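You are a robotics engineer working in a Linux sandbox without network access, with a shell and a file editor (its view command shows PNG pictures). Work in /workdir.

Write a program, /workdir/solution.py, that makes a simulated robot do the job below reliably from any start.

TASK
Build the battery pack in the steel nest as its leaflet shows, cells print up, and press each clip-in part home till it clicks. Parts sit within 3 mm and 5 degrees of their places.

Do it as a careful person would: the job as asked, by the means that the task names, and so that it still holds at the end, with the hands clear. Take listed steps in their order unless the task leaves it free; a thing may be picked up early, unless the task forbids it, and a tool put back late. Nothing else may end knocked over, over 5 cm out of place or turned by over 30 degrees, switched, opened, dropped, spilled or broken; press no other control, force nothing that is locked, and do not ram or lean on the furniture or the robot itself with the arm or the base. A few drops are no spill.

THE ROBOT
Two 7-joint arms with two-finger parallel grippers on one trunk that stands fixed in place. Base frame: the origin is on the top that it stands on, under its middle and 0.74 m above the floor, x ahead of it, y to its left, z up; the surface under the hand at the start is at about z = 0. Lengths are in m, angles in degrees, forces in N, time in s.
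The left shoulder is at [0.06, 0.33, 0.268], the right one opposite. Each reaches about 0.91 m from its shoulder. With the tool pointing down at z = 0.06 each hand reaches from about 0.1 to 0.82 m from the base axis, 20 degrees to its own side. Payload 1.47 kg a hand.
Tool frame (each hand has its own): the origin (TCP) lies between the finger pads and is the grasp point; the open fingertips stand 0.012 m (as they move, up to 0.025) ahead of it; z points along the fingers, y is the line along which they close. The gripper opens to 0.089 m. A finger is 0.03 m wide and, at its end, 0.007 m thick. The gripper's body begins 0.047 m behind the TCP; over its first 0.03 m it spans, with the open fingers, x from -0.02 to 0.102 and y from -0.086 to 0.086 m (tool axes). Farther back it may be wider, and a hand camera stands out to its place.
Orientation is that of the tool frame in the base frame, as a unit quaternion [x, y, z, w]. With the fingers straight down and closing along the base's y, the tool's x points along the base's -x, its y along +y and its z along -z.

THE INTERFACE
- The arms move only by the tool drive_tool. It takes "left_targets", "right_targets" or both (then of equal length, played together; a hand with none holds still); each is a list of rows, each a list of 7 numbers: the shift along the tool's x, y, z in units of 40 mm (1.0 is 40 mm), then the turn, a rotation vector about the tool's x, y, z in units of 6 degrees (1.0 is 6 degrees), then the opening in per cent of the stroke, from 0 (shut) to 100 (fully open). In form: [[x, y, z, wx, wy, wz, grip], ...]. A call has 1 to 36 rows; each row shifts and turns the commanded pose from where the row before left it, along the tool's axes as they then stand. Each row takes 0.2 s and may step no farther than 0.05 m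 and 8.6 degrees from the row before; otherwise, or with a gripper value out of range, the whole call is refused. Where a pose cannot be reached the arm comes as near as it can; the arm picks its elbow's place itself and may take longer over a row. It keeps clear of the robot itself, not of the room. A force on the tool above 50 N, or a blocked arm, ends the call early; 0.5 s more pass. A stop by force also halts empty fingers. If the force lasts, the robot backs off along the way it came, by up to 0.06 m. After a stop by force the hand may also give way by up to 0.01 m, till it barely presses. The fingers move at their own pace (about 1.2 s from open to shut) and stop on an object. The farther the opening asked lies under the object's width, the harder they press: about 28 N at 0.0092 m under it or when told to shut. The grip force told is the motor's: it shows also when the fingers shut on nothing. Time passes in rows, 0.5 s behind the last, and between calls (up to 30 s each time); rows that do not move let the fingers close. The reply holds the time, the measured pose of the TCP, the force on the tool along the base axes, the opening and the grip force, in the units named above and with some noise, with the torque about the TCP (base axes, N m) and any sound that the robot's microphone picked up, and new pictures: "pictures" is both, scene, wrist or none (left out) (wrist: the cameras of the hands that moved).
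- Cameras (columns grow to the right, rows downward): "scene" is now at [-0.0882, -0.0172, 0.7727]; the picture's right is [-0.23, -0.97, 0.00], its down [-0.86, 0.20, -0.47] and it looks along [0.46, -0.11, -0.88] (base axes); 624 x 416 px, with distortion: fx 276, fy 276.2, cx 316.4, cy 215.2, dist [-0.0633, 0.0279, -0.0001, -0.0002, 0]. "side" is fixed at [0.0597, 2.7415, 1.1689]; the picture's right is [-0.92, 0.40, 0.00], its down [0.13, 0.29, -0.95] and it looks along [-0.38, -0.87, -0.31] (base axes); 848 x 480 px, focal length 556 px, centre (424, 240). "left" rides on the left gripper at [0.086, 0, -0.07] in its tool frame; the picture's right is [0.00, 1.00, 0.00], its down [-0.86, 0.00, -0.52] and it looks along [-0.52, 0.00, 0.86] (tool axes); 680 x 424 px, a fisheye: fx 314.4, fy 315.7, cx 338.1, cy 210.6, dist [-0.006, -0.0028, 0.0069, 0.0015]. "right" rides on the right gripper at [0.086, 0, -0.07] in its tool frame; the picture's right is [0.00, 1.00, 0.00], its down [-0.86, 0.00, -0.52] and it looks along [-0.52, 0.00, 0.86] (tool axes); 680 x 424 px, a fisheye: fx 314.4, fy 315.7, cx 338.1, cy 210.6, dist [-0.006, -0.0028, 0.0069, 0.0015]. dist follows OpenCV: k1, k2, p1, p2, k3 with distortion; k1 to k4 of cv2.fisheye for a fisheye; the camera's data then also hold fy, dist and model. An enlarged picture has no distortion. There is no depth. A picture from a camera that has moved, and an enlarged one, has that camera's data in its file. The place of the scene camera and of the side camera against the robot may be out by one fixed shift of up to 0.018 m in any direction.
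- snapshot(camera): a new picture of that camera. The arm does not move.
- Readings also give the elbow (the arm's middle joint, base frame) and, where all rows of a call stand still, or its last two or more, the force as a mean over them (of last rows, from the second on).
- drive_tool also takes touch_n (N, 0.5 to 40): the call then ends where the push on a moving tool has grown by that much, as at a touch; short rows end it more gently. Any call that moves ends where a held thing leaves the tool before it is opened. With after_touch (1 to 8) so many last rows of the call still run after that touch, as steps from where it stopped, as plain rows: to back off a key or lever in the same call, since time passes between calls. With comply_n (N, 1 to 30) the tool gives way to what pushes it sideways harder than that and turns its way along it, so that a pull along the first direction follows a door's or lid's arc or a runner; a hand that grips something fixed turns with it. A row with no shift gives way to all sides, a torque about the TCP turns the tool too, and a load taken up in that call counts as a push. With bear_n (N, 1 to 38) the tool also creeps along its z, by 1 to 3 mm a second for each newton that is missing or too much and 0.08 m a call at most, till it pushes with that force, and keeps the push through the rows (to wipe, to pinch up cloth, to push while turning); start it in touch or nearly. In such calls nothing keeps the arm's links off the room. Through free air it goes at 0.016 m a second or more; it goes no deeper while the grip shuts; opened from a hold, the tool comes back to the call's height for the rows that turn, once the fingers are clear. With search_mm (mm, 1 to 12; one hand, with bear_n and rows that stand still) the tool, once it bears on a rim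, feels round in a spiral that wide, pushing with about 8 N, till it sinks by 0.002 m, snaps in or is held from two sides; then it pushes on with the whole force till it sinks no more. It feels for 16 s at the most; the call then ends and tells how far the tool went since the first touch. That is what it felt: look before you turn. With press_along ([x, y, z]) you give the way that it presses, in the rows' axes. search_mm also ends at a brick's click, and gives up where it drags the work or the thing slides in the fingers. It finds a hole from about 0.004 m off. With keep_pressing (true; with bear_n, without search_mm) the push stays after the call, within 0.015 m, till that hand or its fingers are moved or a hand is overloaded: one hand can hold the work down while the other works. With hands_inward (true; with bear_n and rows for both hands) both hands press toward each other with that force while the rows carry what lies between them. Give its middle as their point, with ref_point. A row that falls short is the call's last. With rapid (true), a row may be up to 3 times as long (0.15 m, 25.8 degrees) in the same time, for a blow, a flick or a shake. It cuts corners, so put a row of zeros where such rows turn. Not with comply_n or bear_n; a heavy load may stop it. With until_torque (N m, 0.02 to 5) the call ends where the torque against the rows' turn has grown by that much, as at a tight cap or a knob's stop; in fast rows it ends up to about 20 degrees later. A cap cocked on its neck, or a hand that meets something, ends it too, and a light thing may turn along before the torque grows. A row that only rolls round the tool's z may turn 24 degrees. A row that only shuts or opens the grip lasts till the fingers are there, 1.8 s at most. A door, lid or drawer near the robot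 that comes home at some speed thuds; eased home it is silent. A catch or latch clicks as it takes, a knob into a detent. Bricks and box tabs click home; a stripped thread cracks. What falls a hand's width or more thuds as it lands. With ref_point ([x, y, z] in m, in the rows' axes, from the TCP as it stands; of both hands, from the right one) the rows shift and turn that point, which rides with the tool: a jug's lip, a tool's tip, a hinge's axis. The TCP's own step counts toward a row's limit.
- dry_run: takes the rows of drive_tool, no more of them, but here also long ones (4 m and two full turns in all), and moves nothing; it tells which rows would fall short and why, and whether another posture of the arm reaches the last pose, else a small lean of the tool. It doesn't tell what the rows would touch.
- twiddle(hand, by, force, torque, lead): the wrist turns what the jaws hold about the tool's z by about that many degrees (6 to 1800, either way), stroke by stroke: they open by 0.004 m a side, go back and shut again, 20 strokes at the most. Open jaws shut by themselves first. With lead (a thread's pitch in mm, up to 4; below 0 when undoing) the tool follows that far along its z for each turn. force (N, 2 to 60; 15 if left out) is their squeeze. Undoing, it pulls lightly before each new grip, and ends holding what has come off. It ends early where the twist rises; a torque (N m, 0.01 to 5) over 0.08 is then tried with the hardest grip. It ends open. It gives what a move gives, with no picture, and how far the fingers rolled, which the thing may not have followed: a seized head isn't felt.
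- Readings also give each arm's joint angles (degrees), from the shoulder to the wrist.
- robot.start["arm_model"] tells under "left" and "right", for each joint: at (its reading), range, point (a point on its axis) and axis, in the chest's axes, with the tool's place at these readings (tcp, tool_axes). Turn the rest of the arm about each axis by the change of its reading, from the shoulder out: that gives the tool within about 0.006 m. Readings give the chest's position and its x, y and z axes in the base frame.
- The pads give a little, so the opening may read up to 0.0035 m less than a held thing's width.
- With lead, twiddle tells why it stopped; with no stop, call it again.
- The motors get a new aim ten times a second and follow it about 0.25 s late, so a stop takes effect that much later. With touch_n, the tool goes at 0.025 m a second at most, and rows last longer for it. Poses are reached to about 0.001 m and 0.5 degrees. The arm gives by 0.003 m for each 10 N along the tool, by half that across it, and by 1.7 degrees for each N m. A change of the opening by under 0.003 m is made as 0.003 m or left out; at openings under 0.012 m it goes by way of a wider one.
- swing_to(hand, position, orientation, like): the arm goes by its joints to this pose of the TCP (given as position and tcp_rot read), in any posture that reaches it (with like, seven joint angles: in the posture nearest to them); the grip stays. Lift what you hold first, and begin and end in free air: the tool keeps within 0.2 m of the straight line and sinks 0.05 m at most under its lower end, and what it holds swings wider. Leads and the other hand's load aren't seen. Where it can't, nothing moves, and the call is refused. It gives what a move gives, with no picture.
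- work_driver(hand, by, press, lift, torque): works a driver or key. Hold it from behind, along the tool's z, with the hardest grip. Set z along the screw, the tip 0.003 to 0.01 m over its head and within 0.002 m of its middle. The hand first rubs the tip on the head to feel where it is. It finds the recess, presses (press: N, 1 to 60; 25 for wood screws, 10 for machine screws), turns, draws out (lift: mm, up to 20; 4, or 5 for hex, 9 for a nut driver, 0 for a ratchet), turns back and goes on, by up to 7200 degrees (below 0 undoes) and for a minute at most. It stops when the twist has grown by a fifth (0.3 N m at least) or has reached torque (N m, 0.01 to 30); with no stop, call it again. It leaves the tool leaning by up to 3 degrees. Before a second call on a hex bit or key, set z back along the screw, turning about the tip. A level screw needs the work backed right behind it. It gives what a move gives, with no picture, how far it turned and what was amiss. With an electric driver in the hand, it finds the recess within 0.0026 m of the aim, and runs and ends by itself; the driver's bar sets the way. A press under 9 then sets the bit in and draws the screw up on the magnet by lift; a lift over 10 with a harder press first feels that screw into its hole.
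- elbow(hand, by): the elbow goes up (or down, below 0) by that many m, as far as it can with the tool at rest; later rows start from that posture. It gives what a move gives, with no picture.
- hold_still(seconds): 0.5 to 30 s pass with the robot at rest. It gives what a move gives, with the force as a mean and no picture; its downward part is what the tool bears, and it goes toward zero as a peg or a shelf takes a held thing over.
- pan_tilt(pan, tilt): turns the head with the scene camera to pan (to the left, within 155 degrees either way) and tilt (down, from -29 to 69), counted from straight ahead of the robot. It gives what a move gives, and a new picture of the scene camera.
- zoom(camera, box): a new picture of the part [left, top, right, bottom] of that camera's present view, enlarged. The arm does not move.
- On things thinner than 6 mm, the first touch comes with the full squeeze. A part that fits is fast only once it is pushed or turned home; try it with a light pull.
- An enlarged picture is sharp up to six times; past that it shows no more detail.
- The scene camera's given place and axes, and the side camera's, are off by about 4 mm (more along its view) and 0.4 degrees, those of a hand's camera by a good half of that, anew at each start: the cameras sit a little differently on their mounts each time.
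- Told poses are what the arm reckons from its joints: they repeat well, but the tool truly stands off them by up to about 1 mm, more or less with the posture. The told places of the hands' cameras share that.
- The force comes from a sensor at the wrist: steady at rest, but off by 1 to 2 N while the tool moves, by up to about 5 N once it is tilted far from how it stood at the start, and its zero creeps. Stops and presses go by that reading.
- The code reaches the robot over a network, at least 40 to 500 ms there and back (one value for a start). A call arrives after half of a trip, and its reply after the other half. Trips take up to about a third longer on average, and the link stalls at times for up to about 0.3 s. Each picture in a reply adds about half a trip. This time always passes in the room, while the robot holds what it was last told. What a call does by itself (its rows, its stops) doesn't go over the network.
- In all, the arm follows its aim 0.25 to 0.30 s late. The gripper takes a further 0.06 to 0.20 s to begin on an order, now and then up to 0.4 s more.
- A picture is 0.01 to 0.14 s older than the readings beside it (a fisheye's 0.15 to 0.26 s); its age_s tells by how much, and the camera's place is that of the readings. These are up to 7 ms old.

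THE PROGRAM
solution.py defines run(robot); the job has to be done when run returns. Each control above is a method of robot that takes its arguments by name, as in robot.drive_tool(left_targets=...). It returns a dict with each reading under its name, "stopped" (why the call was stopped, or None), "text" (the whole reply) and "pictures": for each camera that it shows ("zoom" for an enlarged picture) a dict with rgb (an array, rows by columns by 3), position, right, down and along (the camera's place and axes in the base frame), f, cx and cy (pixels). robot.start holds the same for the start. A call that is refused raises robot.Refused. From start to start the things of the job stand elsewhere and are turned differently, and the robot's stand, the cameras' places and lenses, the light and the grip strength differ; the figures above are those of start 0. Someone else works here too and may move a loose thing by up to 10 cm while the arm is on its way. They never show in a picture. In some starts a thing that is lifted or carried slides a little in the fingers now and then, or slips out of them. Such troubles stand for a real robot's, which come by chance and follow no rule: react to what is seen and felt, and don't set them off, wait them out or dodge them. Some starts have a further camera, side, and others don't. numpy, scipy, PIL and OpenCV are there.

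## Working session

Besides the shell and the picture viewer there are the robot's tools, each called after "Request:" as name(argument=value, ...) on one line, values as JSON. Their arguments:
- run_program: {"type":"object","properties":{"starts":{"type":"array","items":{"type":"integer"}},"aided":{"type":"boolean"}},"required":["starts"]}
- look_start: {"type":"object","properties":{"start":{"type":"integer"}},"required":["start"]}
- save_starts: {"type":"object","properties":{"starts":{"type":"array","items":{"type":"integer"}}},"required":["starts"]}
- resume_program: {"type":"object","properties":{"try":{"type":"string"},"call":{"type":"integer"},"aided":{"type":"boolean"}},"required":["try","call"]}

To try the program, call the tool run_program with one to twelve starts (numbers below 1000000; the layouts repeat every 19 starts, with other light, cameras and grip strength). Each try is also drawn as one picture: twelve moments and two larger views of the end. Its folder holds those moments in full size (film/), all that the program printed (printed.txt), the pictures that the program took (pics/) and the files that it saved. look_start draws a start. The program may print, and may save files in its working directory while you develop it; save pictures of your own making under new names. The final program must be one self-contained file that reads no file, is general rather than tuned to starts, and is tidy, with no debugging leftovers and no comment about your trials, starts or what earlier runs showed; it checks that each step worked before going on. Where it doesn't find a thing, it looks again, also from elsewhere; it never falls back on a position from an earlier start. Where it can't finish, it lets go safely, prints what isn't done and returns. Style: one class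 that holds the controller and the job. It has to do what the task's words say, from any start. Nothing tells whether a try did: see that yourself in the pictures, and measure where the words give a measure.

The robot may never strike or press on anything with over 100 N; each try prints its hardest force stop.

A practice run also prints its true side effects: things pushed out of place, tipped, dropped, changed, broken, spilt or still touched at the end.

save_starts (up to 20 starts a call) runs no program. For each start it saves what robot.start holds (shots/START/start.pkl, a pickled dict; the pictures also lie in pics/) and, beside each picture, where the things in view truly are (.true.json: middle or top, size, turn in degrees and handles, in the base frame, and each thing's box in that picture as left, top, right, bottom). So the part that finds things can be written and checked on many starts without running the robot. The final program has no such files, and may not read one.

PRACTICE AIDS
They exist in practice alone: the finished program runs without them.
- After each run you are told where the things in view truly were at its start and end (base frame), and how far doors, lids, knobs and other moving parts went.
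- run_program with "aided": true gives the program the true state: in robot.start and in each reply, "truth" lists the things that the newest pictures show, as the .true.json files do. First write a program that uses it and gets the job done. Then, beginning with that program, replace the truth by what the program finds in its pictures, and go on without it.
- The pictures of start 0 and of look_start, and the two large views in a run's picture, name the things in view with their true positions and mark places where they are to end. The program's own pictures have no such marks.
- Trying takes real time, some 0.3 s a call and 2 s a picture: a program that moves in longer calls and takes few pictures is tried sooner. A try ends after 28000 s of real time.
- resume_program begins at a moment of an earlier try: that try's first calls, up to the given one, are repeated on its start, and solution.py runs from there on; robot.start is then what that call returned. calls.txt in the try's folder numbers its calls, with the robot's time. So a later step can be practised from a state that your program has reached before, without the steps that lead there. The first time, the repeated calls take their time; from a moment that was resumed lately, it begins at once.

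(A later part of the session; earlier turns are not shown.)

```bash
cd /workdir/dev; cat src/20_pictures.py src/30_class.py src/40_arm.py
```

```text
# ---------------------------------------------------------------------------------- pictures

FREE = (20, 20, 20, 20, 20, 20)
LEVEL = (20, 20, 2, 0.03, 0.03, 20)
FIXED = (0.001,) * 6
CAMERA_PLAY = (0.3, 0.3, 0.3, 0.25, 0.25, 0.15)
MOUNT_PLAY = (2.5, 2.5, 3, 0.3, 0.3, 0.3)

# Each colour as it looks beside the kit board: its ranges of hue, of saturation and of brightness.
USUAL_WHITE = np.array([0.78, 0.75, 0.71], np.float32)
ANY_HUE = (-200, 200)
TINTS = {
    "black": (ANY_HUE, (-1, 0.10), (0, 0.72)), "grey": (ANY_HUE, (-1, 0.10), (0.45, 0.88)),
    "steel": (ANY_HUE, (-1, 0.09), (0.65, 2)), "white": (ANY_HUE, (-1, 0.08), (0.70, 2)),
    "beige": (ANY_HUE, (-1, 0.06), (0.75, 1.2)), "blue": ((-152, -136), (0.28, 1), (0.55, 2)),
    "green": ((132, 160), (0.12, 1), (0.45, 1.1)), "pink": ((-34, -12), (0.10, 0.2), (0.70, 2)),
    "red": ((-9, 6), (0.24, 1), (0.45, 2)), "orange": ((19, 31), (0.25, 1), (0.55, 2)),
    "copper": ((20, 40), (0.10, 1), (0.35, 2)), "amber": ((35, 46), (0.20, 1), (0.60, 2)),
    "gold": ((40, 54), (0.18, 1), (0.45, 2)), "yellow": ((45, 55), (0.25, 1), (0.55, 2)),
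}


def likeness(tones, colour):
    """How well each tone, given relative to the kit board's, passes for the colour: 0 to 1."""
    red, green, blue = np.moveaxis(tones, -1, 0)
    chroma, brightness = red - (green + blue) / 2 + 0.866j * (green - blue), tones.max(-1)
    result = 1
    for value, (low, high), ramp in zip((np.angle(chroma, deg=True), np.abs(chroma) / brightness, brightness), TINTS[colour], (8, 0.05, 0.12)):
        result = result * np.clip(1 + np.minimum(value - low, high - value) / ramp, 0, 1)
    return result.astype(np.float32)


def camera_pose(picture):
    axes = np.transpose([picture["right"], picture["down"], picture["along"]])
    return pose(1000 * np.array(picture["position"]), Rotation.from_matrix(axes).as_matrix())


def pixels(view, seen):
    """Where points, given in the camera's frame, lie in an enlarged picture."""
    return seen[..., :2] / np.maximum(seen[..., 2:], 1) * view.f + view.centre


def tones_at(view, at, blur):
    """The blurred picture's colours at a grid of places, on a scale on which steps in dark and in bright parts count alike."""
    level = max(0, round(2 * np.log2(blur / 0.8)))
    shrink = 2 ** max(0, (level - 1) // 2)
    if level not in view.cache:
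        image = cv2.GaussianBlur(np.sqrt(view.rgb.astype(np.float32) / 255 + 0.002), (0, 0), 0.8 * 2 ** (level / 2))
        view.cache[level] = np.uint16(60000 * image[::shrink, ::shrink])
    at = np.float32(at / shrink)
    return cv2.remap(view.cache[level], at[..., 0], at[..., 1], cv2.INTER_LINEAR, borderMode=cv2.BORDER_REPLICATE) / np.float32(60000)


def in_picture(view, at):
    return np.all((at > 4) & (at < np.array(view.rgb.shape[1::-1]) - 5), axis=-1)


def edges_across(view, at, normals, step):
    """Looks for steps in colour along each normal: their offsets, in steps, and their strengths."""
    offsets = np.arange(-8, 9)
    line = at[:, None] + step * offsets[:, None] * normals[:, None]
    sideways = 2 * step * normals[:, None, ::-1] * [1, -1]
    profile = sum(tones_at(view, line + k * sideways, 0.6 * step) for k in (-1, 0, 1)) / 3
    slope = norm(profile[:, 2:] - profile[:, :-2], axis=2)
    before, here, after = slope[:, :-2], slope[:, 1:-1], slope[:, 2:]
    fine = np.clip(0.5 * (before - after) / np.minimum(before - 2 * here + after, -1e-9), -0.5, 0.5)
    return offsets[2:-2] + fine, ((here >= before) & (here > after)) * here ** 2 / (here ** 2 + 0.02 ** 2)


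def edge_maps(image):
    """For eight directions of the normal: how much of an edge each pixel is."""
    dx, dy = (cv2.Sobel(image, cv2.CV_32F, *order) / 8 for order in ((1, 0), (0, 1)))
    xx, xy, yy = (np.sum(a * b, axis=2) for a, b in ((dx, dx), (dx, dy), (dy, dy)))
    energy = xx + yy + 1e-9
    maps = [energy / (energy + 0.025 ** 2) * ((xx * np.cos(a) ** 2 + xy * np.sin(2 * a) + yy * np.sin(a) ** 2) / energy) ** 4
            for a in np.arange(8) * np.pi / 8]
    return [cv2.GaussianBlur(m.astype(np.float32), (0, 0), 0.6) for m in maps]


def outline_seen(edges, eye):
    """Where the edges appear from the eye, allowing for their bevels; which face it; which are silhouette."""
    sight = unit(eye - edges.points)
    first, second = np.sum(sight * edges.first, axis=1), np.sum(sight * edges.second, axis=1)
    outward, grazing = unit(edges.first + edges.second), unit(np.cross(edges.along, sight))
    grazing *= np.sign(np.sum(grazing * outward, axis=1))[:, None]
    silhouette = first * second < 0
    points = edges.points + edges.bevel * (np.where(silhouette[:, None], grazing, outward) - edges.first - edges.second)
    return points, np.maximum(first, second) > 0.03, silhouette




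def sketch_of(shape):
    """A few edge points of the shape, followed by a few face points, and from which sides each of them shows."""
    if not hasattr(shape, "sketch"):
        edges, faces = (np.linspace(0, len(s.points) - 1, n).astype(int) for s, n in ((shape.edges, 150), (shape.faces, 70)))
        points, sights = np.vstack([shape.edges.points[edges], shape.faces.points[faces]]), unit(lattice(*[(-1, -0.35, 0.35, 1)] * 3))
        colours, colour_index = np.unique(shape.faces.colours[faces], return_inverse=True)
        shape.sketch = Record(
            points=points, ahead=shape.edges.points[edges] + shape.edges.along[edges], middle=shape.middle, sights=sights,
            normals=[np.vstack([side[edges], shape.faces.normals[faces]]) for side in (shape.edges.first, shape.edges.second)],
            shown=np.array([~hidden(shape.planes, points, shape.middle + 400 * sight) for sight in sights]),
            areas=shape.faces.areas[faces], colours=colours, colour_index=colour_index)
    return shape.sketch


def cast_sketch(sketch, poses, eye, height):
    """Casts the sketch, in each of the poses, from the eye on to a level plane.

    Gives for each point the map that it is to be looked up in (eight edge directions, then the
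    colours), its place and its weight.
    """
    rays, count = [carry(poses, points) - eye for points in (sketch.points, sketch.ahead)], len(sketch.ahead)
    cast, ahead = (eye[:2] + ray[..., :2] * ((height - eye[2]) / ray[..., 2:]) for ray in rays)
    along = ahead - cast[:, :count]
    directions = np.round(np.arctan2(along[..., 0], -along[..., 1]) * 8 / np.pi).astype(int) % 8
    sight = unit(carry(inv(poses), eye[None])[:, 0] - sketch.middle)
    first, second = (sight @ normals.T for normals in sketch.normals)
    weights = sketch.shown[np.argmax(sight @ sketch.sights.T, axis=1)] * (np.maximum(first, second) > 0.1)
    edges = weights[:, :count] * np.where(first * second < 0, 1, 0.4)[:, :count] * np.minimum(np.hypot(*along.T).T, 1)
    faces = weights[:, count:] * np.maximum(first[:, count:], 0) * sketch.areas
    weights = [share * group / (group.sum(1, keepdims=True) + 1e-6) for group, share in ((edges, 0.7), (faces, 0.3))]
    return np.c_[directions, np.tile(8 + sketch.colour_index, (len(poses), 1))], cast, np.hstack(weights)
class PackBuilder:
    def __init__(self, robot):
        self.robot = robot
        self.reading = robot.start
        self.chest = pose(1000 * np.array(robot.start["chest position"]), np.transpose(robot.start["chest axes"]))
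        self.aim = {hand: self.tool(hand) for hand in HANDS}
        self.agreed = dict.fromkeys(HANDS, 1)
        self.opening = dict.fromkeys(HANDS, FULL_OPENING)
        self.mount = {hand: inv(self.aim[hand]) @ camera_pose(robot.start["pictures"][hand]) for hand in HANDS}
        self.calibrated = set()
        self.whites = {hand: [] for hand in HANDS}
        self.working = None
        self.load = None
        self.nest = None
        self.clicks = 0
        self.parts = [Record(kind=kind, seat=pose(place), clips=clips, home=False, pose=None, last_seen=None,
                             mistaken=[], failed=[]) for kind, place, clips in STEPS]


    # ------------------------------------------------------------------------------- the arms

    def call(self, control, **arguments):
        """Calls one of the robot's controls, keeps its readings and counts the clicks that were heard."""
        self.reading = getattr(self.robot, control)(**arguments)
        heard = self.reading["text"].partition("heard:")[2].partition("\n")[0]
        self.clicks += heard.count("snap") + heard.count("click")

    def tool(self, hand):
        """The pose of the tool as the arm last told it."""
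        return pose(1000 * np.array(self.reading[hand + "_position"]),
                    Rotation.from_quat(self.reading[hand + "_tcp_rot"]).as_matrix())

    def joints(self, hand):
        return np.array(self.reading[hand + "_joint angles"])

    def gap(self, hand):
        return 1000 * self.reading[hand + "_opening"]

    def force(self, hand):
        return np.array(self.reading[hand + "_wrist_force"])

    def column(self, hand):
        return carry(self.chest, 1000 * np.array(self.robot.start["arm_model"][hand]["point"][:1]))[0] * [1, 1, 0]

    def forward(self, hand, joints):
        """For each row of joint angles: the tool's pose and the places and axes of the joints."""
        model = self.robot.start["arm_model"][hand]
        frames = np.tile(self.chest, (len(joints), 1, 1))
        places, axes = [], []
        for point, axis, turn in zip(1000 * np.array(model["point"]), unit(np.array(model["axis"])), (joints - model["at"]).T):
            places.append(carry(frames, point[None])[:, 0])
            axes.append(frames[:, :3, :3] @ axis)
            step = np.tile(np.eye(4), (len(joints), 1, 1))
            step[:, :3, :3] = Rotation.from_rotvec(np.outer(turn, axis), degrees=True).as_matrix()
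            step[:, :3, 3] = point - step[:, :3, :3] @ point
            frames = frames @ step
        tool = pose(1000 * np.array(model["tcp"]), Rotation.from_matrix(np.transpose(model["tool_axes"])).as_matrix())
        return frames @ tool, np.stack(places, 1), np.stack(axes, 1)

    def solve(self, hand, goals, joints):
        """Joint angles that reach the goals, found from the given ones, and how awkward each posture is."""
        low, high = np.transpose(self.robot.start["arm_model"][hand]["range"])
        joints = joints.copy()
        for sweep in range(32):
            tools, places, axes = self.forward(hand, joints)
            twist = Rotation.from_matrix(goals[:, :3, :3] @ np.swapaxes(tools[:, :3, :3], 1, 2)).as_rotvec()
            error = np.hstack([(goals - tools)[:, :3, 3] / 300, twist])
            slopes = np.dstack([np.cross(axes, tools[:, None, :3, 3] - places) / 300, axes])
            free = np.clip(np.minimum(joints - low, high - joints) / 25, 0.05, 1) ** 2
            free[:, 6] = 1
            wish = -np.radians(joints) * [0, 0, 0.15, 0, 0.05, 0, 0] * free * (sweep < 24)
            weighted = slopes * free[:, :, None]
            rest = error - np.einsum("nj,njk->nk", wish, slopes)
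            pull = np.linalg.solve(np.swapaxes(slopes, 1, 2) @ weighted + 1e-3 * np.eye(6), rest[..., None])
            step = wish + (weighted @ pull)[..., 0]
            joints += np.degrees(step / np.maximum(1, np.abs(step).max(1, keepdims=True) / 0.5))
            joints[:, 6] = (joints[:, 6] + 180) % 360 - 180
            joints[:, :6] = np.clip(joints[:, :6], low[:6] + 1, high[:6] - 1)
        room = np.minimum(joints - low, high - joints)
        forearm = np.linspace(places[:, 3, :2], places[:, 4, :2], 8)
        cost = (np.sum(np.maximum(0, 1 - room / 18) ** 2, axis=1) * 2 + np.sum((joints[:, [2, 4]] / 130) ** 2, axis=1)
                + np.maximum(0, 1 - joints[:, 3] / 55) * 4 + np.maximum(0, 1 - (places[:, 4, 2] - 60) / 60) * 4)
        clear = np.all([norm(forearm - (x, y), axis=2).min(0) > radius + 70 for x, y, radius, _ in HEAD_POSTS], axis=0)
        return joints, np.where((norm(error, axis=1) < 0.004) & (room[:, [3, 6]].min(1) > 3) & clear, cost, np.inf)

    def postures(self, hand, goals):
        """The most natural posture for each goal and its awkwardness, infinite where there is none."""
        model = self.robot.start["arm_model"][hand]
        side = np.sign(model["axis"][0][2])
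        outward = goals[:, :3, 3] - 200 * goals[:, :3, 2] - self.column(hand)
        bearing = side * np.degrees(np.arctan2(outward[:, 1], outward[:, 0]))
        best, cost = np.zeros((len(goals), 7)), np.full(len(goals), np.inf)
        for seed in POSTURE_SEEDS:
            todo = np.flatnonzero(cost > 1.0)
            if len(todo):
                joints, trial = self.solve(hand, goals[todo], seed + np.outer(bearing[todo], np.eye(7)[0]))
                better = trial < cost[todo]
                best[todo[better]], cost[todo[better]] = joints[better], trial[better]
        return best, cost

    def rows(self, hand, waypoints, step, turn):
        """The rows that take the commanded pose through the waypoints."""
        rows, last = [], self.aim[hand]
        for goal in waypoints:
            shift, twist = goal[:3, 3] - last[:3, 3], turn_between(last, goal)
            count = int(max(1, np.ceil(norm(shift) / step), np.ceil(norm(twist) / turn)))
            for k in range(count):
                along = blend(last, goal, k / count)[:3, :3].T @ shift
                rows.append([*map(float, along / count / 40), *map(float, twist / count / 6),
                             float(np.clip(100 * self.opening[hand] / FULL_OPENING, 0, 100))])
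            last = goal
        return rows

    def rehearse(self, hand, waypoints):
        """What the robot says to these waypoints, without moving."""
        try:
            return self.robot.dry_run(**{hand + "_targets": self.rows(hand, waypoints, 1000, 170)})["text"]
        except self.robot.Refused:
            return "would fall short"

    def drive(self, hand, waypoints, step=40.0, turn=8.0, **options):
        """Moves the tool through the waypoints. False if a touch or anything else ended the move early.

        Rows count from the commanded pose, which the arm doesn't tell, so it is tracked here and
        averaged against the readings.
        """
        rows = self.rows(hand, waypoints, step, turn)
        for first in range(0, len(rows), 36):
            self.call("drive_tool", **{hand + "_targets": rows[first:first + 36]}, **options)
            if self.reading["stopped"]:
                break
        told, goal = self.tool(hand), waypoints[-1]
        astray = norm((told - goal)[:3, 3]) > 2 or norm(turn_between(told, goal)) > 1
        far = norm((goal - self.aim[hand])[:3, 3]) > 100
        self.agreed[hand] = 1 if self.reading["stopped"] or astray or far else min(self.agreed[hand] + 1, 4)
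        self.aim[hand] = blend(goal, told, 1 / self.agreed[hand])
        return not self.reading["stopped"] and norm((told - goal)[:3, 3]) < 5 and norm(turn_between(told, goal)) < 3

    def set_opening(self, hand, opening):
        if opening != self.opening[hand]:
            self.opening[hand] = opening
            self.call("drive_tool", **{hand + "_targets": self.rows(hand, [self.aim[hand]], 40, 8)})

    def leeway(self, hand, points):
        """How far each set of points stays from the robot's own columns, its other arm and its head's pole."""
        posts = np.vstack([HEAD_POSTS] + [np.add(OWN_POSTS if other == hand else OTHER_ARM_POSTS, [*self.column(other), 0]) for other in HANDS])
        return np.min([np.hypot(norm(points[..., :2] - (x, y), axis=-1), np.maximum(0, points[..., 2] - top)).min(-1) - radius
                       for x, y, radius, top in posts], axis=0)

    def route(self, hand, goal, joints):
        """Waypoints that take the hand and its load to the goal: round the robot itself and over everything on the table."""
        start, column = self.aim[hand], self.column(hand)
        swing = joints - self.joints(hand)
        count = int(np.clip(max(norm((goal - start)[:3, 3]) / 36, np.abs(swing).max() / 7.5), 2, 26))
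        path, places, _ = self.forward(hand, np.linspace(self.joints(hand), joints, count + 1))
        wrists = places[:, 5] - path[:, :3, 3]
        path[0], path[-1] = start, goal
        line = np.linspace(start[:3, 3], goal[:3, 3], count + 1) - column
        radii, bearings = norm(line[:, :2], axis=1), np.linspace(*np.arctan2(line[[0, -1], 1], line[[0, -1], 0]), count + 1)
        outward = np.c_[np.cos(bearings), np.sin(bearings), 0 * bearings]
        path[:, :2, 3] = (column + outward * np.maximum(radii, min(280, radii[0], radii[-1]))[:, None])[:, :2]
        path[:, 2, 3] = line[:, 2]
        points = np.vstack([hand_points(self.opening[hand])] + [body.corners for body in self.load_solids()])
        away = unit(X + outward * (outward[:, 1:2] * column[1] > 0))
        for _ in range(20):
            cramped = (self.leeway(hand, carry(path, points)) < 35) | (norm((path[:, :3, 3] + wrists - column)[:, :2], axis=1) < 175)
            path[cramped, :3, 3] += 12 * away[cramped]
        path = np.array([start, *path, goal])
        points = carry(path, points)
        floor = np.maximum(self.relief(20, outskirts=True)(points) + 15, 55)
        level = np.max(path[:, 2, 3] + np.max(floor - points[..., 2], axis=1))
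        path[:, 2, 3] = np.maximum(path[:, 2, 3], level)
        path = [*path, goal]
        return [way for way, last in zip(path, [start, *path]) if way is goal or not np.allclose(way, last, atol=0.01)]

    def follow(self, hand, goal, joints, then=()):
        """Takes the direct route to the goal if the arm can do that and go on through the further poses. False if not."""
        path = self.route(hand, goal, joints)
        return "fall short" not in self.rehearse(hand, [*path, *then]) and self.drive(hand, path, *((25, 6) if self.load else (40, 8)))

    def open_space(self, hand, tool, joints):
        """A pose out in the open, with its posture, that is easily reached from this pose and posture."""
        spot = [np.clip(tool[0, 3], 340, 400), tool[1, 3], 240]
        downward = Rotation.align_vectors([-Z], [tool[:3, 2]])[0].as_rotvec(degrees=True)
        tools = np.array([pose(spot, share * downward) @ pose(turn=tool[:3, :3]) for share in (0, 0.5, 1)])
        postures, cost = self.solve(hand, tools, np.tile(joints, (len(tools), 1)))
        best = np.argmin(cost + np.abs(postures - joints).max(1) / 100)
        return tools[best], postures[best]

    def swing(self, hand, goal, joints):
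        """Lifts the hand well off the table and lets the arm find its own way into the posture. False if it can't."""
        self.drive(hand, [shifted(self.aim[hand], max(0, 200 - self.aim[hand][2, 3]) * Z)], 25)
        if self.tool(hand)[2, 3] < 150:
            return False
        try:
            self.call("swing_to", hand=hand, position=(goal[:3, 3] / 1000).tolist(), like=joints.tolist(),
                      orientation=Rotation.from_matrix(goal[:3, :3]).as_quat().tolist())
        except self.robot.Refused:
            return False
        self.aim[hand], self.agreed[hand] = self.tool(hand), 1
        return not self.reading["stopped"]

    def travel(self, hand, goal, joints, then=()):
        """Brings the tool to the goal, so that it can go on through the further poses. False if it can't.

        If the arm can't take the direct route, it goes by way of the open space before the robot, and swings round there if need be.
        """
        if self.follow(hand, goal, joints, then):
            return True
        if "no clear posture" in self.rehearse(hand, [goal, *then]):
            return False
        if self.follow(hand, *self.open_space(hand, self.aim[hand], self.joints(hand))) and self.follow(hand, goal, joints, then):
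            return True
        return self.swing(hand, *self.open_space(hand, goal, joints)) and self.follow(hand, goal, joints, then)

    def park(self, hand):
        """Moves the hand out to its own side, clear of the work. False if it can't get there."""
        column = self.column(hand)
        spot = column + [105, 385 * np.sign(column[1]), 330]
        goals = np.array([pose(spot, yaw * Z) @ POINTING_DOWN for yaw in range(0, 360, 30)])
        joints, cost = self.postures(hand, goals)
        order = np.argsort(cost + np.abs(joints - self.joints(hand)).max(1) / 100)
        return any(self.travel(hand, goals[k], joints[k]) for k in order[:3])

    def hands(self):
        """Both hands, the working one first."""
        return sorted(HANDS, key=lambda hand: hand != self.working)

    def take_over(self, hand):
        """Makes this the working hand: the other one leaves the table first. False if that one can't."""
        if hand != self.working and self.park(next(other for other in HANDS if other != hand)):
            self.working = hand
            self.calibrate(hand)
        return hand == self.working

    # ------------------------------------------------------------------- what is on the table

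    def scenery(self, without=None):
        """The solids of everything whose place is known, in the base frame."""
        if self.nest is None:
            return []
        solids = placed(DRAWINGS["kit board"] + DRAWINGS["holders"] + DRAWINGS["nest"], self.nest)
        for part in self.parts:
            if part.pose is not None and part is not without and not (self.load and part is self.load.part):
                solids += placed(DRAWINGS[part.kind], part.pose)
        return solids

    def relief(self, margin, without=None, outskirts=False, columns=False):
        """A function that gives the height of what stands under points, with everything widened by the margin."""
        solids = self.scenery(without)
        if outskirts:
            solids += placed(OUTSKIRTS, self.nest) if self.nest is not None else UNEXPLORED
        if columns:
            solids += placed(HEAD_POLE, np.eye(4)) + [s for hand in HANDS for s in placed(ARM_COLUMN, pose(self.column(hand)))]
        corners = np.concatenate([np.array([[300.0, 0, 0]])] + [body.corners for body in solids])[:, :2]
        corner, far = np.maximum(corners.min(0) - margin - 9, [-300, -1100]), np.minimum(corners.max(0) + margin + 9, 900)
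        cell = max(0.4, margin / 5)
        heights = np.full(np.int32((far - corner) / cell)[::-1], 0 if self.nest is None else self.nest[2, 3] - 8, np.float32)
        for body in sorted(solids, key=lambda s: s.corners[:, 2].max()):
            outline = cv2.convexHull(np.int32(16 * (body.corners[:, :2] - corner) / cell))
            top = float(body.corners[:, 2].max())
            cv2.fillConvexPoly(heights, outline, top, shift=4)
            if margin > 0:
                cv2.polylines(heights, [outline], True, top, max(1, round(2 * margin / cell)), shift=4)

        def under(points):
            at = np.clip(((points[..., :2] - corner) / cell + 0.5).astype(int), 0, np.array(heights.shape[::-1]) - 1)
            return heights[at[..., 1], at[..., 0]]
        return under
```

```bash
cd /workdir/dev; cat src/50_camera.py src/55_match.py src/60_find.py
```

```text
    # ------------------------------------------------------------------------ taking pictures

    def photo(self, hand, target, radius):
        """An enlarged picture of what lies within the radius of the target, from where the hand is."""
        self.call("hold_still", seconds=0.5)
        lens = self.robot.start["pictures"][hand]
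        seen = carry(inv(self.tool(hand) @ self.mount[hand]), target[None])[0]
        height, width = lens["rgb"].shape[:2]
        half = lens["f"] * max(np.arctan(radius / norm(seen)), np.radians(9))
        middle = [lens["cx"], lens["cy"]] + lens["f"] * np.radians(angle_between(seen, Z)) * unit(seen[:2])
        middle = np.clip(middle, 20, [width - 20, height - 20])
        box = np.clip([middle - half, middle + half], 0, [width, height])
        picture = self.robot.zoom(camera=hand, box=box.ravel().tolist())["pictures"]["zoom"]
        tool = self.tool(hand)
        return Record(hand=hand, rgb=picture["rgb"], f=picture["f"], centre=np.array([picture["cx"], picture["cy"]]) - 0.5,
                      camera=tool @ self.mount[hand], tool=tool, screens=finger_solids(self.gap(hand)) + HAND_BODY[:1], cache={})

    def calibrate(self, hand):
        """Works out from a picture of the open fingers how the camera really sits on the hand, unless that is known."""
        if hand in self.calibrated:
            return
        self.set_opening(hand, FULL_OPENING)
        view = self.photo(hand, self.tool(hand)[:3, 3], 70)
        view.screens = view.screens[len(OPEN_FINGERS.solids):]
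        match = self.fit(OPEN_FINGERS, view.tool, [view], [], 5, FIXED, MOUNT_PLAY)
        if match.edges > 0.68:
            self.mount[hand] = inv(view.tool) @ match.views[0].camera
            self.calibrated.add(hand)

    def balance(self, view):
        """Takes the kit board's colour in the picture as this camera's white."""
        board = SHAPES["kit board"]
        points = board.faces.points[board.faces.normals[:, 2] > 0]
        points = points[self.in_sight(board, self.nest, view, self.screens(view, placed(DRAWINGS["nest"], self.nest)), points)]
        if len(points) > 25:
            self.whites[view.hand].append(np.median(tones_at(view, pixels(view, carry(inv(view.camera) @ self.nest, points))[None], 1.5)[0], axis=0))

    def white(self, hand):
        return np.median(self.whites[hand] or [USUAL_WHITE], axis=0)

    def vantages(self, hand, target, radius, distance, slant, unlike, facing):
        """The most suitable tool poses from which the hand can look at the target, with their postures and costs."""
        raised = np.clip(np.degrees(np.arctan(radius / distance)) - 7, 0, 17)
        sights = [(0, 0)] + list(itertools.product(range(0, 360, 30), (18, 34, 50)))
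        cameras = np.array([pose(target, bearing * Z) @ pose(turn=off * Y) @ pose(distance * Z, roll * Z) @ POINTING_DOWN @ pose(turn=-raised * X)
                            for bearing, off in sights for roll in range(0, 360, 45)])
        tools, sights = cameras @ inv(self.mount[hand]), cameras[:, :3, 3] - target
        points = carry(tools, hand_points(FULL_OPENING))
        room, leeway = (points[..., 2] - self.relief(15)(points)).min(1), self.leeway(hand, points)
        outside = (points[..., 2] - self.relief(10, outskirts=True)(points)).min(1) < 0
        sight_lines = target + np.linspace(0.2, 0.9, 20)[:, None] * sights[:, None]
        blind = (sight_lines[..., 2] < self.relief(5, columns=True)(sight_lines)).any(1)
        lean = angle_between(tools[:, :3, 2], -Z)
        dislike = ((angle_between(sights, Z) - slant) / 16) ** 2 + 6 * blind + 6 * outside + (lean / 70) ** 2 + 8 * np.exp(-leeway / 25)
        dislike += sum(6 * np.maximum(0, 1 - angle_between(sights, view.camera[:3, 3] - target) / 60) for view in unlike)
        if facing is not None:
            dislike += 12 * np.maximum(0, 0.6 - unit(sights) @ facing)
        usable = np.flatnonzero((room > 30) & (leeway > 25) & (lean < 70))
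        joints, cost = self.postures(hand, tools[usable])
        cost += dislike[usable] + np.abs(joints - self.joints(hand)).max(1) / 120 + 6 * self.hands().index(hand)
        return [Record(hand=hand, tool=tools[usable[k]], joints=joints[k], cost=cost[k]) for k in np.argsort(cost)[:8] if np.isfinite(cost[k])]

    def look_at(self, target, radius, distance, slant=0, unlike=(), facing=None):
        """Takes a picture of the target from the place that suits best. None if neither arm finds such a place.

        It is best seen at this slant, from other sides than in the unlike pictures and, with
        facing, from that side.
        """
        places = [place for hand in HANDS for place in self.vantages(hand, target, radius, distance, slant, unlike, facing)]
        for place in sorted(places, key=lambda place: place.cost):
            if self.take_over(place.hand):
                self.set_opening(place.hand, FULL_OPENING)
                if self.travel(place.hand, place.tool, place.joints):
                    self.calibrate(place.hand)
                    view = self.photo(place.hand, target, radius)
                    if self.nest is not None and distance > 250:
                        self.balance(view)
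                    return view
        return None
    # --------------------------------------------------------- matching drawings to pictures

    def screens(self, view, others):
        """The planes of all that can hide something in this picture: the hand and the other solids."""
        return planes_of(placed(view.screens, view.tool) + others)

    def in_sight(self, shape, where, view, screens, points):
        """Which of these points of a shape at this pose the picture shows."""
        eye, world = view.camera[:3, 3], carry(where, points)
        shown = in_picture(view, pixels(view, carry(inv(view.camera), world)))
        shown[shown] = ~hidden(shape.planes, points[shown], carry(inv(where), eye[None])[0])
        shown[shown] = ~hidden(screens, world[shown] + 1.5 * unit(eye - world[shown]), eye)
        return shown

    def trace(self, shape, where, view, shown, step):
        """Compares the shape's edges with a picture, in steps of about the given length.

        Gives the steps in colour that lie across each edge point, how the point moves with the
        shape's and with the camera's pose, and what weight it deserves.
        """
        into_camera = inv(view.camera) @ where
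        points, facing, silhouette = outline_seen(shape.edges, inv(into_camera)[:3, 3])
        use = np.flatnonzero(facing & shown)
        if len(use) < 8:
            return None
        seen = carry(into_camera, points[use])
        at = pixels(view, seen)
        along = pixels(view, seen + 0.1 * shape.edges.along[use] @ into_camera[:3, :3].T) - at
        normals = unit(along[:, ::-1] * [1, -1])
        pixel_step = max(0.7, step * view.f / np.median(seen[:, 2]))
        offsets, strengths = edges_across(view, at, normals, pixel_step)
        slope = np.c_[normals, -np.sum(normals * seen[:, :2], axis=1) / seen[:, 2]] * view.f / seen[:, 2:] / pixel_step
        own = slope @ into_camera[:3, :3]
        return Record(offsets=offsets, strengths=strengths, at=at,
                      by_pose=np.c_[own, np.radians(np.cross(points[use] - shape.middle, own))],
                      by_camera=-np.c_[slope, np.radians(np.cross(seen, slope))],
                      weight=np.where(silhouette[use], 1, 0.6) * np.clip(norm(along, axis=1) * seen[:, 2] / view.f / 0.1, 0, 1))

    def fit(self, shape, start, views, others, reach, slack=FREE, play=CAMERA_PLAY):
        """Finds the pose near the start at which the shape's edges lie on those in the pictures, and judges it.

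        reach is how far the edges may be off; slack is how far the pose may be, and play how far
        each camera's (three shifts, three turns).
        """
        where, centre, views = start, pose(shape.middle), [Record(**vars(view)) for view in views]
        screens = [self.screens(view, others) for view in views]
        firmness = np.r_[slack, np.tile(play, len(views))] ** -2.0
        moved = np.zeros(len(firmness))
        finest = max(0.1, shape.size / 900)
        steps = np.geomspace(max(reach / 3, finest), finest, int(np.log2(max(reach / 3 / finest, 1))) + 2)
        for step in np.r_[steps[0], steps]:
            traces = [(self.trace(shape, where, view, self.in_sight(shape, where, view, planes, shape.edges.points), step), own)
                      for view, planes, own in zip(views, screens, np.eye(len(views)))]
            traces = [(t, own) for t, own in traces if t]
            if not traces:
                break
            slopes = np.vstack([np.c_[t.by_pose, np.kron(own, t.by_camera)] for t, own in traces])
            offsets, strengths, weight = (np.concatenate([getattr(t, key) for t, _ in traces]) for key in ("offsets", "strengths", "weight"))
            change = np.zeros(len(firmness))
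            for width in np.geomspace(3, 1, 7):
                share = strengths * np.exp(-0.5 * ((offsets - (slopes @ change)[:, None]) / width) ** 2)
                total = share.sum(1)
                trust = 0.15 * weight * total / (total + 0.2) / width ** 2
                aimed = np.sum(share * offsets, axis=1) / (total + 1e-9)
                change = np.linalg.solve(slopes.T @ (trust[:, None] * slopes) + np.diag(firmness),
                                         slopes.T @ (trust * aimed) - firmness * moved)
            moved += change
            where = where @ centre @ pose(change[:3], change[3:6]) @ inv(centre)
            for view, nudge in zip(views, change[6:].reshape(-1, 6)):
                view.camera = view.camera @ pose(nudge[:3], nudge[3:])
        match = self.judge(shape, where, views, screens)
        match.strain = firmness @ moved ** 2
        return match

    def judge(self, shape, where, views, screens):
        """How well the pictures bear out the shape at this pose."""
        support, weight = [np.zeros(0)], [np.zeros(0)]
        agreement, area, colours = [np.zeros(0)], [np.zeros(0)], [np.zeros(0, str)]
        faces = shape.faces
        for view, planes in zip(views, screens):
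            trace = self.trace(shape, where, view, self.in_sight(shape, where, view, planes, shape.edges.points), shape.size / 300)
            if trace:
                support.append(np.max(trace.strengths * np.exp(-0.5 * (trace.offsets / 1.3) ** 2), axis=1))
                weight.append(trace.weight)
            into_camera = inv(view.camera) @ where
            facing = np.sum(unit(inv(into_camera)[:3, 3] - faces.points) * faces.normals, axis=1)
            use = np.flatnonzero((facing > 0.2) & self.in_sight(shape, where, view, planes, faces.points))
            if len(use):
                tones = tones_at(view, pixels(view, carry(into_camera, faces.points[use]))[None], 1.5)[0]
                tones /= self.white(view.hand)
                agreement.append(sum(likeness(tones, c) * (faces.colours[use] == c) for c in set(faces.colours[use])))
                area.append(faces.areas[use] * facing[use])
                colours.append(faces.colours[use])
        support, weight, agreement, area, colours = map(np.concatenate, (support, weight, agreement, area, colours))
        by_colour = {c: (area[colours == c].sum(), np.average(agreement[colours == c], weights=area[colours == c])) for c in set(colours)}
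        return Record(pose=where, views=views, edges=support @ weight / (weight.sum() + 1), colour=agreement @ area / (area.sum() + 1),
                      evidence=(support - 0.3) @ weight / (120 * len(views)), by_colour=by_colour)

    def flattened(self, view, centre, half, cell):
        """The picture as it falls on the level plane through the centre, and which cells of that it covers."""
        steps = cell * np.arange(-half, half + 1)
        seen = carry(inv(view.camera), centre + np.dstack([*np.meshgrid(steps, steps), np.zeros((len(steps),) * 2)]))
        at = pixels(view, seen)
        return tones_at(view, at, 0.45 * cell * view.f / max(seen[half, half, 2], 50)), in_picture(view, at) & (seen[..., 2] > 1)

    def search(self, shape, views, centre, span, turns, ground, cell):
        """Tries the shape in all the turns, resting on the ground, within the span of the centre.

        Gives the best score and pose for each turn and level of the ground, the best first.
        """
        reach, rim = int(np.ceil(span / cell)), int((0.75 * shape.size + 15) / cell)
        around = ground(centre + (span + shape.size / 3) * lattice(*[np.linspace(-1, 1, 21)] * 2, [0]))
        levels, counts = np.unique(4 * np.round(around / 4), return_counts=True)
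        floors = [levels[k] for k in np.argsort(-counts) if counts[k] > 4 and levels[k] < 70][:3] or [0]
        rests = np.array([-carry(turns, shape.corners)[..., 2].min(1) + floor for floor in floors]).ravel()
        tries = shifted(np.tile(turns, (len(floors), 1, 1)), centre * [1, 1, 0] + rests[:, None] * Z)
        middle = np.array([*centre[:2], np.median(rests)])
        sketch = sketch_of(shape)
        taken = ground(middle[:2] + np.dstack(np.meshgrid(*[cell * np.arange(-reach, reach + 1)] * 2)))
        scores = np.repeat([np.float32(-0.15) * (taken > floor + 3) for floor in floors], len(turns), axis=0)
        for view in views:
            image, covered = self.flattened(view, middle, reach + rim, cell)
            maps = edge_maps(image) + [likeness(image / self.white(view.hand), colour) for colour in sketch.colours]
            windows = sliding_window_view(np.where(covered, maps, 0.15).astype(np.float32), scores.shape[1:], (1, 2))
            for first in range(0, len(tries), 400):
                layers, cast, weights = cast_sketch(sketch, tries[first:first + 400], view.camera[:3, 3], middle[2])
                at = np.clip(np.round((cast - middle[:2]) / cell).astype(int) + rim, 0, 2 * rim)
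                for k, weight in enumerate(np.float32(weights / len(views))):
                    use = np.flatnonzero(weight)
                    shown = windows[layers[k, use], at[k, use, 1], at[k, use, 0]]
                    scores[first + k] += (weight[use] @ shown.reshape(len(use), scores[0].size)).reshape(scores[0].shape)
        row, column = np.unravel_index(scores.reshape(len(tries), -1).argmax(1), scores.shape[1:])
        best = scores.max((1, 2))
        return np.sort(best)[::-1], shifted(tries, cell * np.c_[column - reach, row - reach, 0 * row])[np.argsort(-best)]

    # ------------------------------------------------------------------------- finding things

    def identify(self, part, views, centre, span, tries, guesses=()):
        """The pose within the span of the centre, or near one of the guesses, that explains the pictures best, as a judged match."""
        shape, others = SHAPES[part.kind], self.scenery(without=part)
        ground, under = self.relief(0, without=part), planes_of(others)
        starts = []
        for start in self.search(shape, views, centre, span, RESTING[part.kind], ground, shape.size / 22)[1]:
            if all(apart(shape, start, other) > 0.2 * shape.size for other in starts):
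                starts.append(start)
            if len(starts) == tries:
                break

        def tried(start):
            match = self.fit(shape, start, views, others, max(3, shape.size / 12), (4, 4, 4, 15, 15, 15))
            body = carry(match.pose, np.vstack([shape.corners, shape.edges.points]))
            sunk = np.mean(inside(under, body + 2 * Z) | (body[:, 2] < -2.5))
            afloat = np.min(body[:, 2] - ground(body)) - 3
            area, agreement = match.by_colour.get(MARKS.get(part.kind), (0, 0))
            match.marked = min(area / 20, 1) * (2 * agreement - 1)
            match.merit = match.evidence + 0.5 * match.colour + 0.15 * match.marked - 2 * sunk - 0.03 * max(0, afloat)
            return match
        best = max(map(tried, [*starts, *guesses]), key=lambda match: match.merit)
        return max([best, *map(tried, twins(shape, best.pose, (X, Y, Z))[1:])], key=lambda match: match.merit)

    def leads(self, part, views, places):
        """The best rough pose of the part round each place that shows its colour, with the picture; the best first."""
        shape, found = SHAPES[part.kind], []
        ground, turns = self.relief(0, without=part, columns=True), RESTING[part.kind]
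        turns = turns[np.abs(turns[:, 2, :3]).max(1) > 0.99]
        off_centre = []
        for view in views:
            at = pixels(view, carry(inv(view.camera), places))
            clear = in_picture(view, at) & ~hidden(self.screens(view, []), places, view.camera[:3, 3])
            off_centre.append(np.where(clear, np.abs(at / view.rgb.shape[1::-1] - 0.5).max(1), np.inf))
        for place, offs in zip(places, np.transpose(off_centre)):
            for k in np.argsort(offs)[:1 if offs.min() < 0.3 else 2]:
                if np.isfinite(offs[k]):
                    image, covered = self.flattened(views[k], place, 20, 2.0)
                    if np.sum(likeness(image / self.white(views[k].hand), shape.solids[0].colour) * covered) > shape.size / 2:
                        scores, poses = self.search(shape, [views[k]], place, 38, turns, ground, max(1.5, shape.size / 30))
                        found.append((scores[0], carry(poses[0], shape.middle[None])[0], views[k]))
        return [lead[1:] for lead in sorted(found, key=lambda lead: -lead[0])]

    def ruled_out(self, part, place):
        """Whether the place has been mistaken for the part's, or its twin lies there."""
        twins_at = [self.middle_of(other) for other in self.parts
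                    if other is not part and other.kind == part.kind and other.pose is not None and not other.home]
        return any(norm((place - other)[:2]) < 0.4 * SHAPES[part.kind].size for other in part.mistaken + twins_at)

    def spot(self, part, views, places):
        """Looks for the part round the places, in pictures from above, and notes its rough pose. False if that is in doubt."""
        shape, matches, tried = SHAPES[part.kind], [], []
        for place, view in self.leads(part, views, places):
            repeats = sum(norm(place - other) < 0.4 * shape.size for other in tried)
            if len(tried) < 6 and repeats < 2 and not self.ruled_out(part, place):
                tried.append(place)
                match = self.identify(part, [view], place, 4 + shape.size / 6, 4)
                if match.merit > 0.3 and not self.ruled_out(part, carry(match.pose, shape.middle[None])[0]):
                    matches.append(match)
        matches.sort(key=lambda match: -match.merit)
        part.pose = matches[0].pose if matches else None
        rivals = [match.merit for match in matches if apart(shape, match.pose, part.pose) > 1.5 * shape.size]
        return bool(matches) and matches[0].merit > max([0.6, *rivals]) + 0.25

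    def middle_of(self, part):
        return carry(part.pose, SHAPES[part.kind].middle[None])[0]

    def find_kit(self):
        """Finds the kit board from high up, and then measures the nest on it from close by."""
        for place in np.array([[300.0, y, 0] for y in (-200, -480, 100, -340, -50, 400)]):
            self.nest, views = None, []
            view = self.look_at(place, 330, 560)
            if view is None:
                continue
            start = self.search(SHAPES["kit"], [view], place, 240, RESTING["kit"], self.relief(0), 6)[1][0]
            match = self.fit(SHAPES["kit"], start, [view], [], 12, LEVEL)
            if match.evidence > 0.6:
                self.nest = shifted(match.pose, (8 - match.pose[2, 3]) * Z)
                for _ in range(3):
                    views += filter(None, [self.look_at(self.nest[:3, 3] + 15 * Z, 105, 260, 25, views)])
                match = self.fit(SHAPES["nest"], self.nest, views, [], 6, LEVEL)
                if match.edges > 0.6:
                    self.nest = pose(match.pose[:3, 3], turn_between(np.eye(4), match.pose)[2] * Z)
                    return True
        return False

    def survey(self, parts, slant=0):
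        """Looks for the parts all over the kit board and round it. Gives those whose place is still in doubt."""
        tiles = carry(self.nest, np.array([[x, y, 0.0] for x, y in ((-240, -120), (-240, 140), (0, 140), (240, 140), (240, -120), (0, -120))]))
        views = list(filter(None, (self.look_at(tile, 175 + 2 * slant, 420, slant) for tile in tiles)))
        wider = 74 if slant else 0
        places = carry(self.nest, lattice(spaced(-330 - wider, 330 + wider, 74), spaced(-270 - wider, 215, 74), [5]))
        plainest_first = sorted(parts, key=lambda part: ("black", "white").index(colour) + 1 if (colour := DRAWINGS[part.kind][0].colour) in ("black", "white") else 0)
        return [part for part in plainest_first if not self.spot(part, views, places)]

    def examine(self, part):
        """Measures the part from close by, from several sides. False if it isn't where it was thought to be."""
        shape, views, facing = SHAPES[part.kind], [], None
        centre = self.middle_of(part)
        for attempt in range(5):
            views += filter(None, [self.look_at(centre, shape.size / 2 + 20, max(185, 1.45 * shape.size), 32, views, facing)])
            if attempt == 0 or not views:
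                continue
            match = self.identify(part, views[-3:], centre, 10 + shape.size / 8, 8, [part.pose])
            if match.edges < 0.66 or match.colour < 0.45:
                if attempt > 1 and (match.edges < 0.5 or match.colour < 0.3):
                    return False
                continue
            part.pose = self.settled(part, match.pose)
            centre, facing = self.middle_of(part), part.pose[:3, 2]
            if part.kind not in MARKS or match.marked > 0.4 or facing[2] < -0.5 or attempt == 4:
                return True
        return False

    def settled(self, part, where):
        """The measured pose, laid flat if it nearly is and set down on what is under it if it nearly rests there."""
        shape = SHAPES[part.kind]
        where = max(twins(shape, where, SYMMETRIES.get(part.kind, ())), key=lambda twin: twin[2, 2])
        if apart(shape, where, levelled(shape, where)) < 1.2:
            where = levelled(shape, where)
        body = carry(where, np.vstack([shape.corners, shape.edges.points]))
        gap = np.min(body[:, 2] - self.relief(0, without=part)(body))
        return shifted(where, -gap * Z) if abs(gap) < 2.5 else where

    def locate(self, part):
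        """Finds and measures the part: where it was, else round there, else anywhere."""
        for effort in range(6):
            if part.pose is not None:
                if self.examine(part):
                    return True
                part.last_seen, part.pose = self.middle_of(part), None
                part.mistaken = part.mistaken + [part.last_seen] if effort in (1, 2) else []
            if effort == 0 and part.last_seen is not None:
                view = self.look_at(part.last_seen, 175, 420)
                self.spot(part, [view] if view else [], part.last_seen * [1, 1, 0] + lattice(*[spaced(-148, 148, 74)] * 2, [13]))
            if part.pose is None and effort < 5:
                self.survey([part], (0, 0, 25, 0, 35)[effort])
        return False
```

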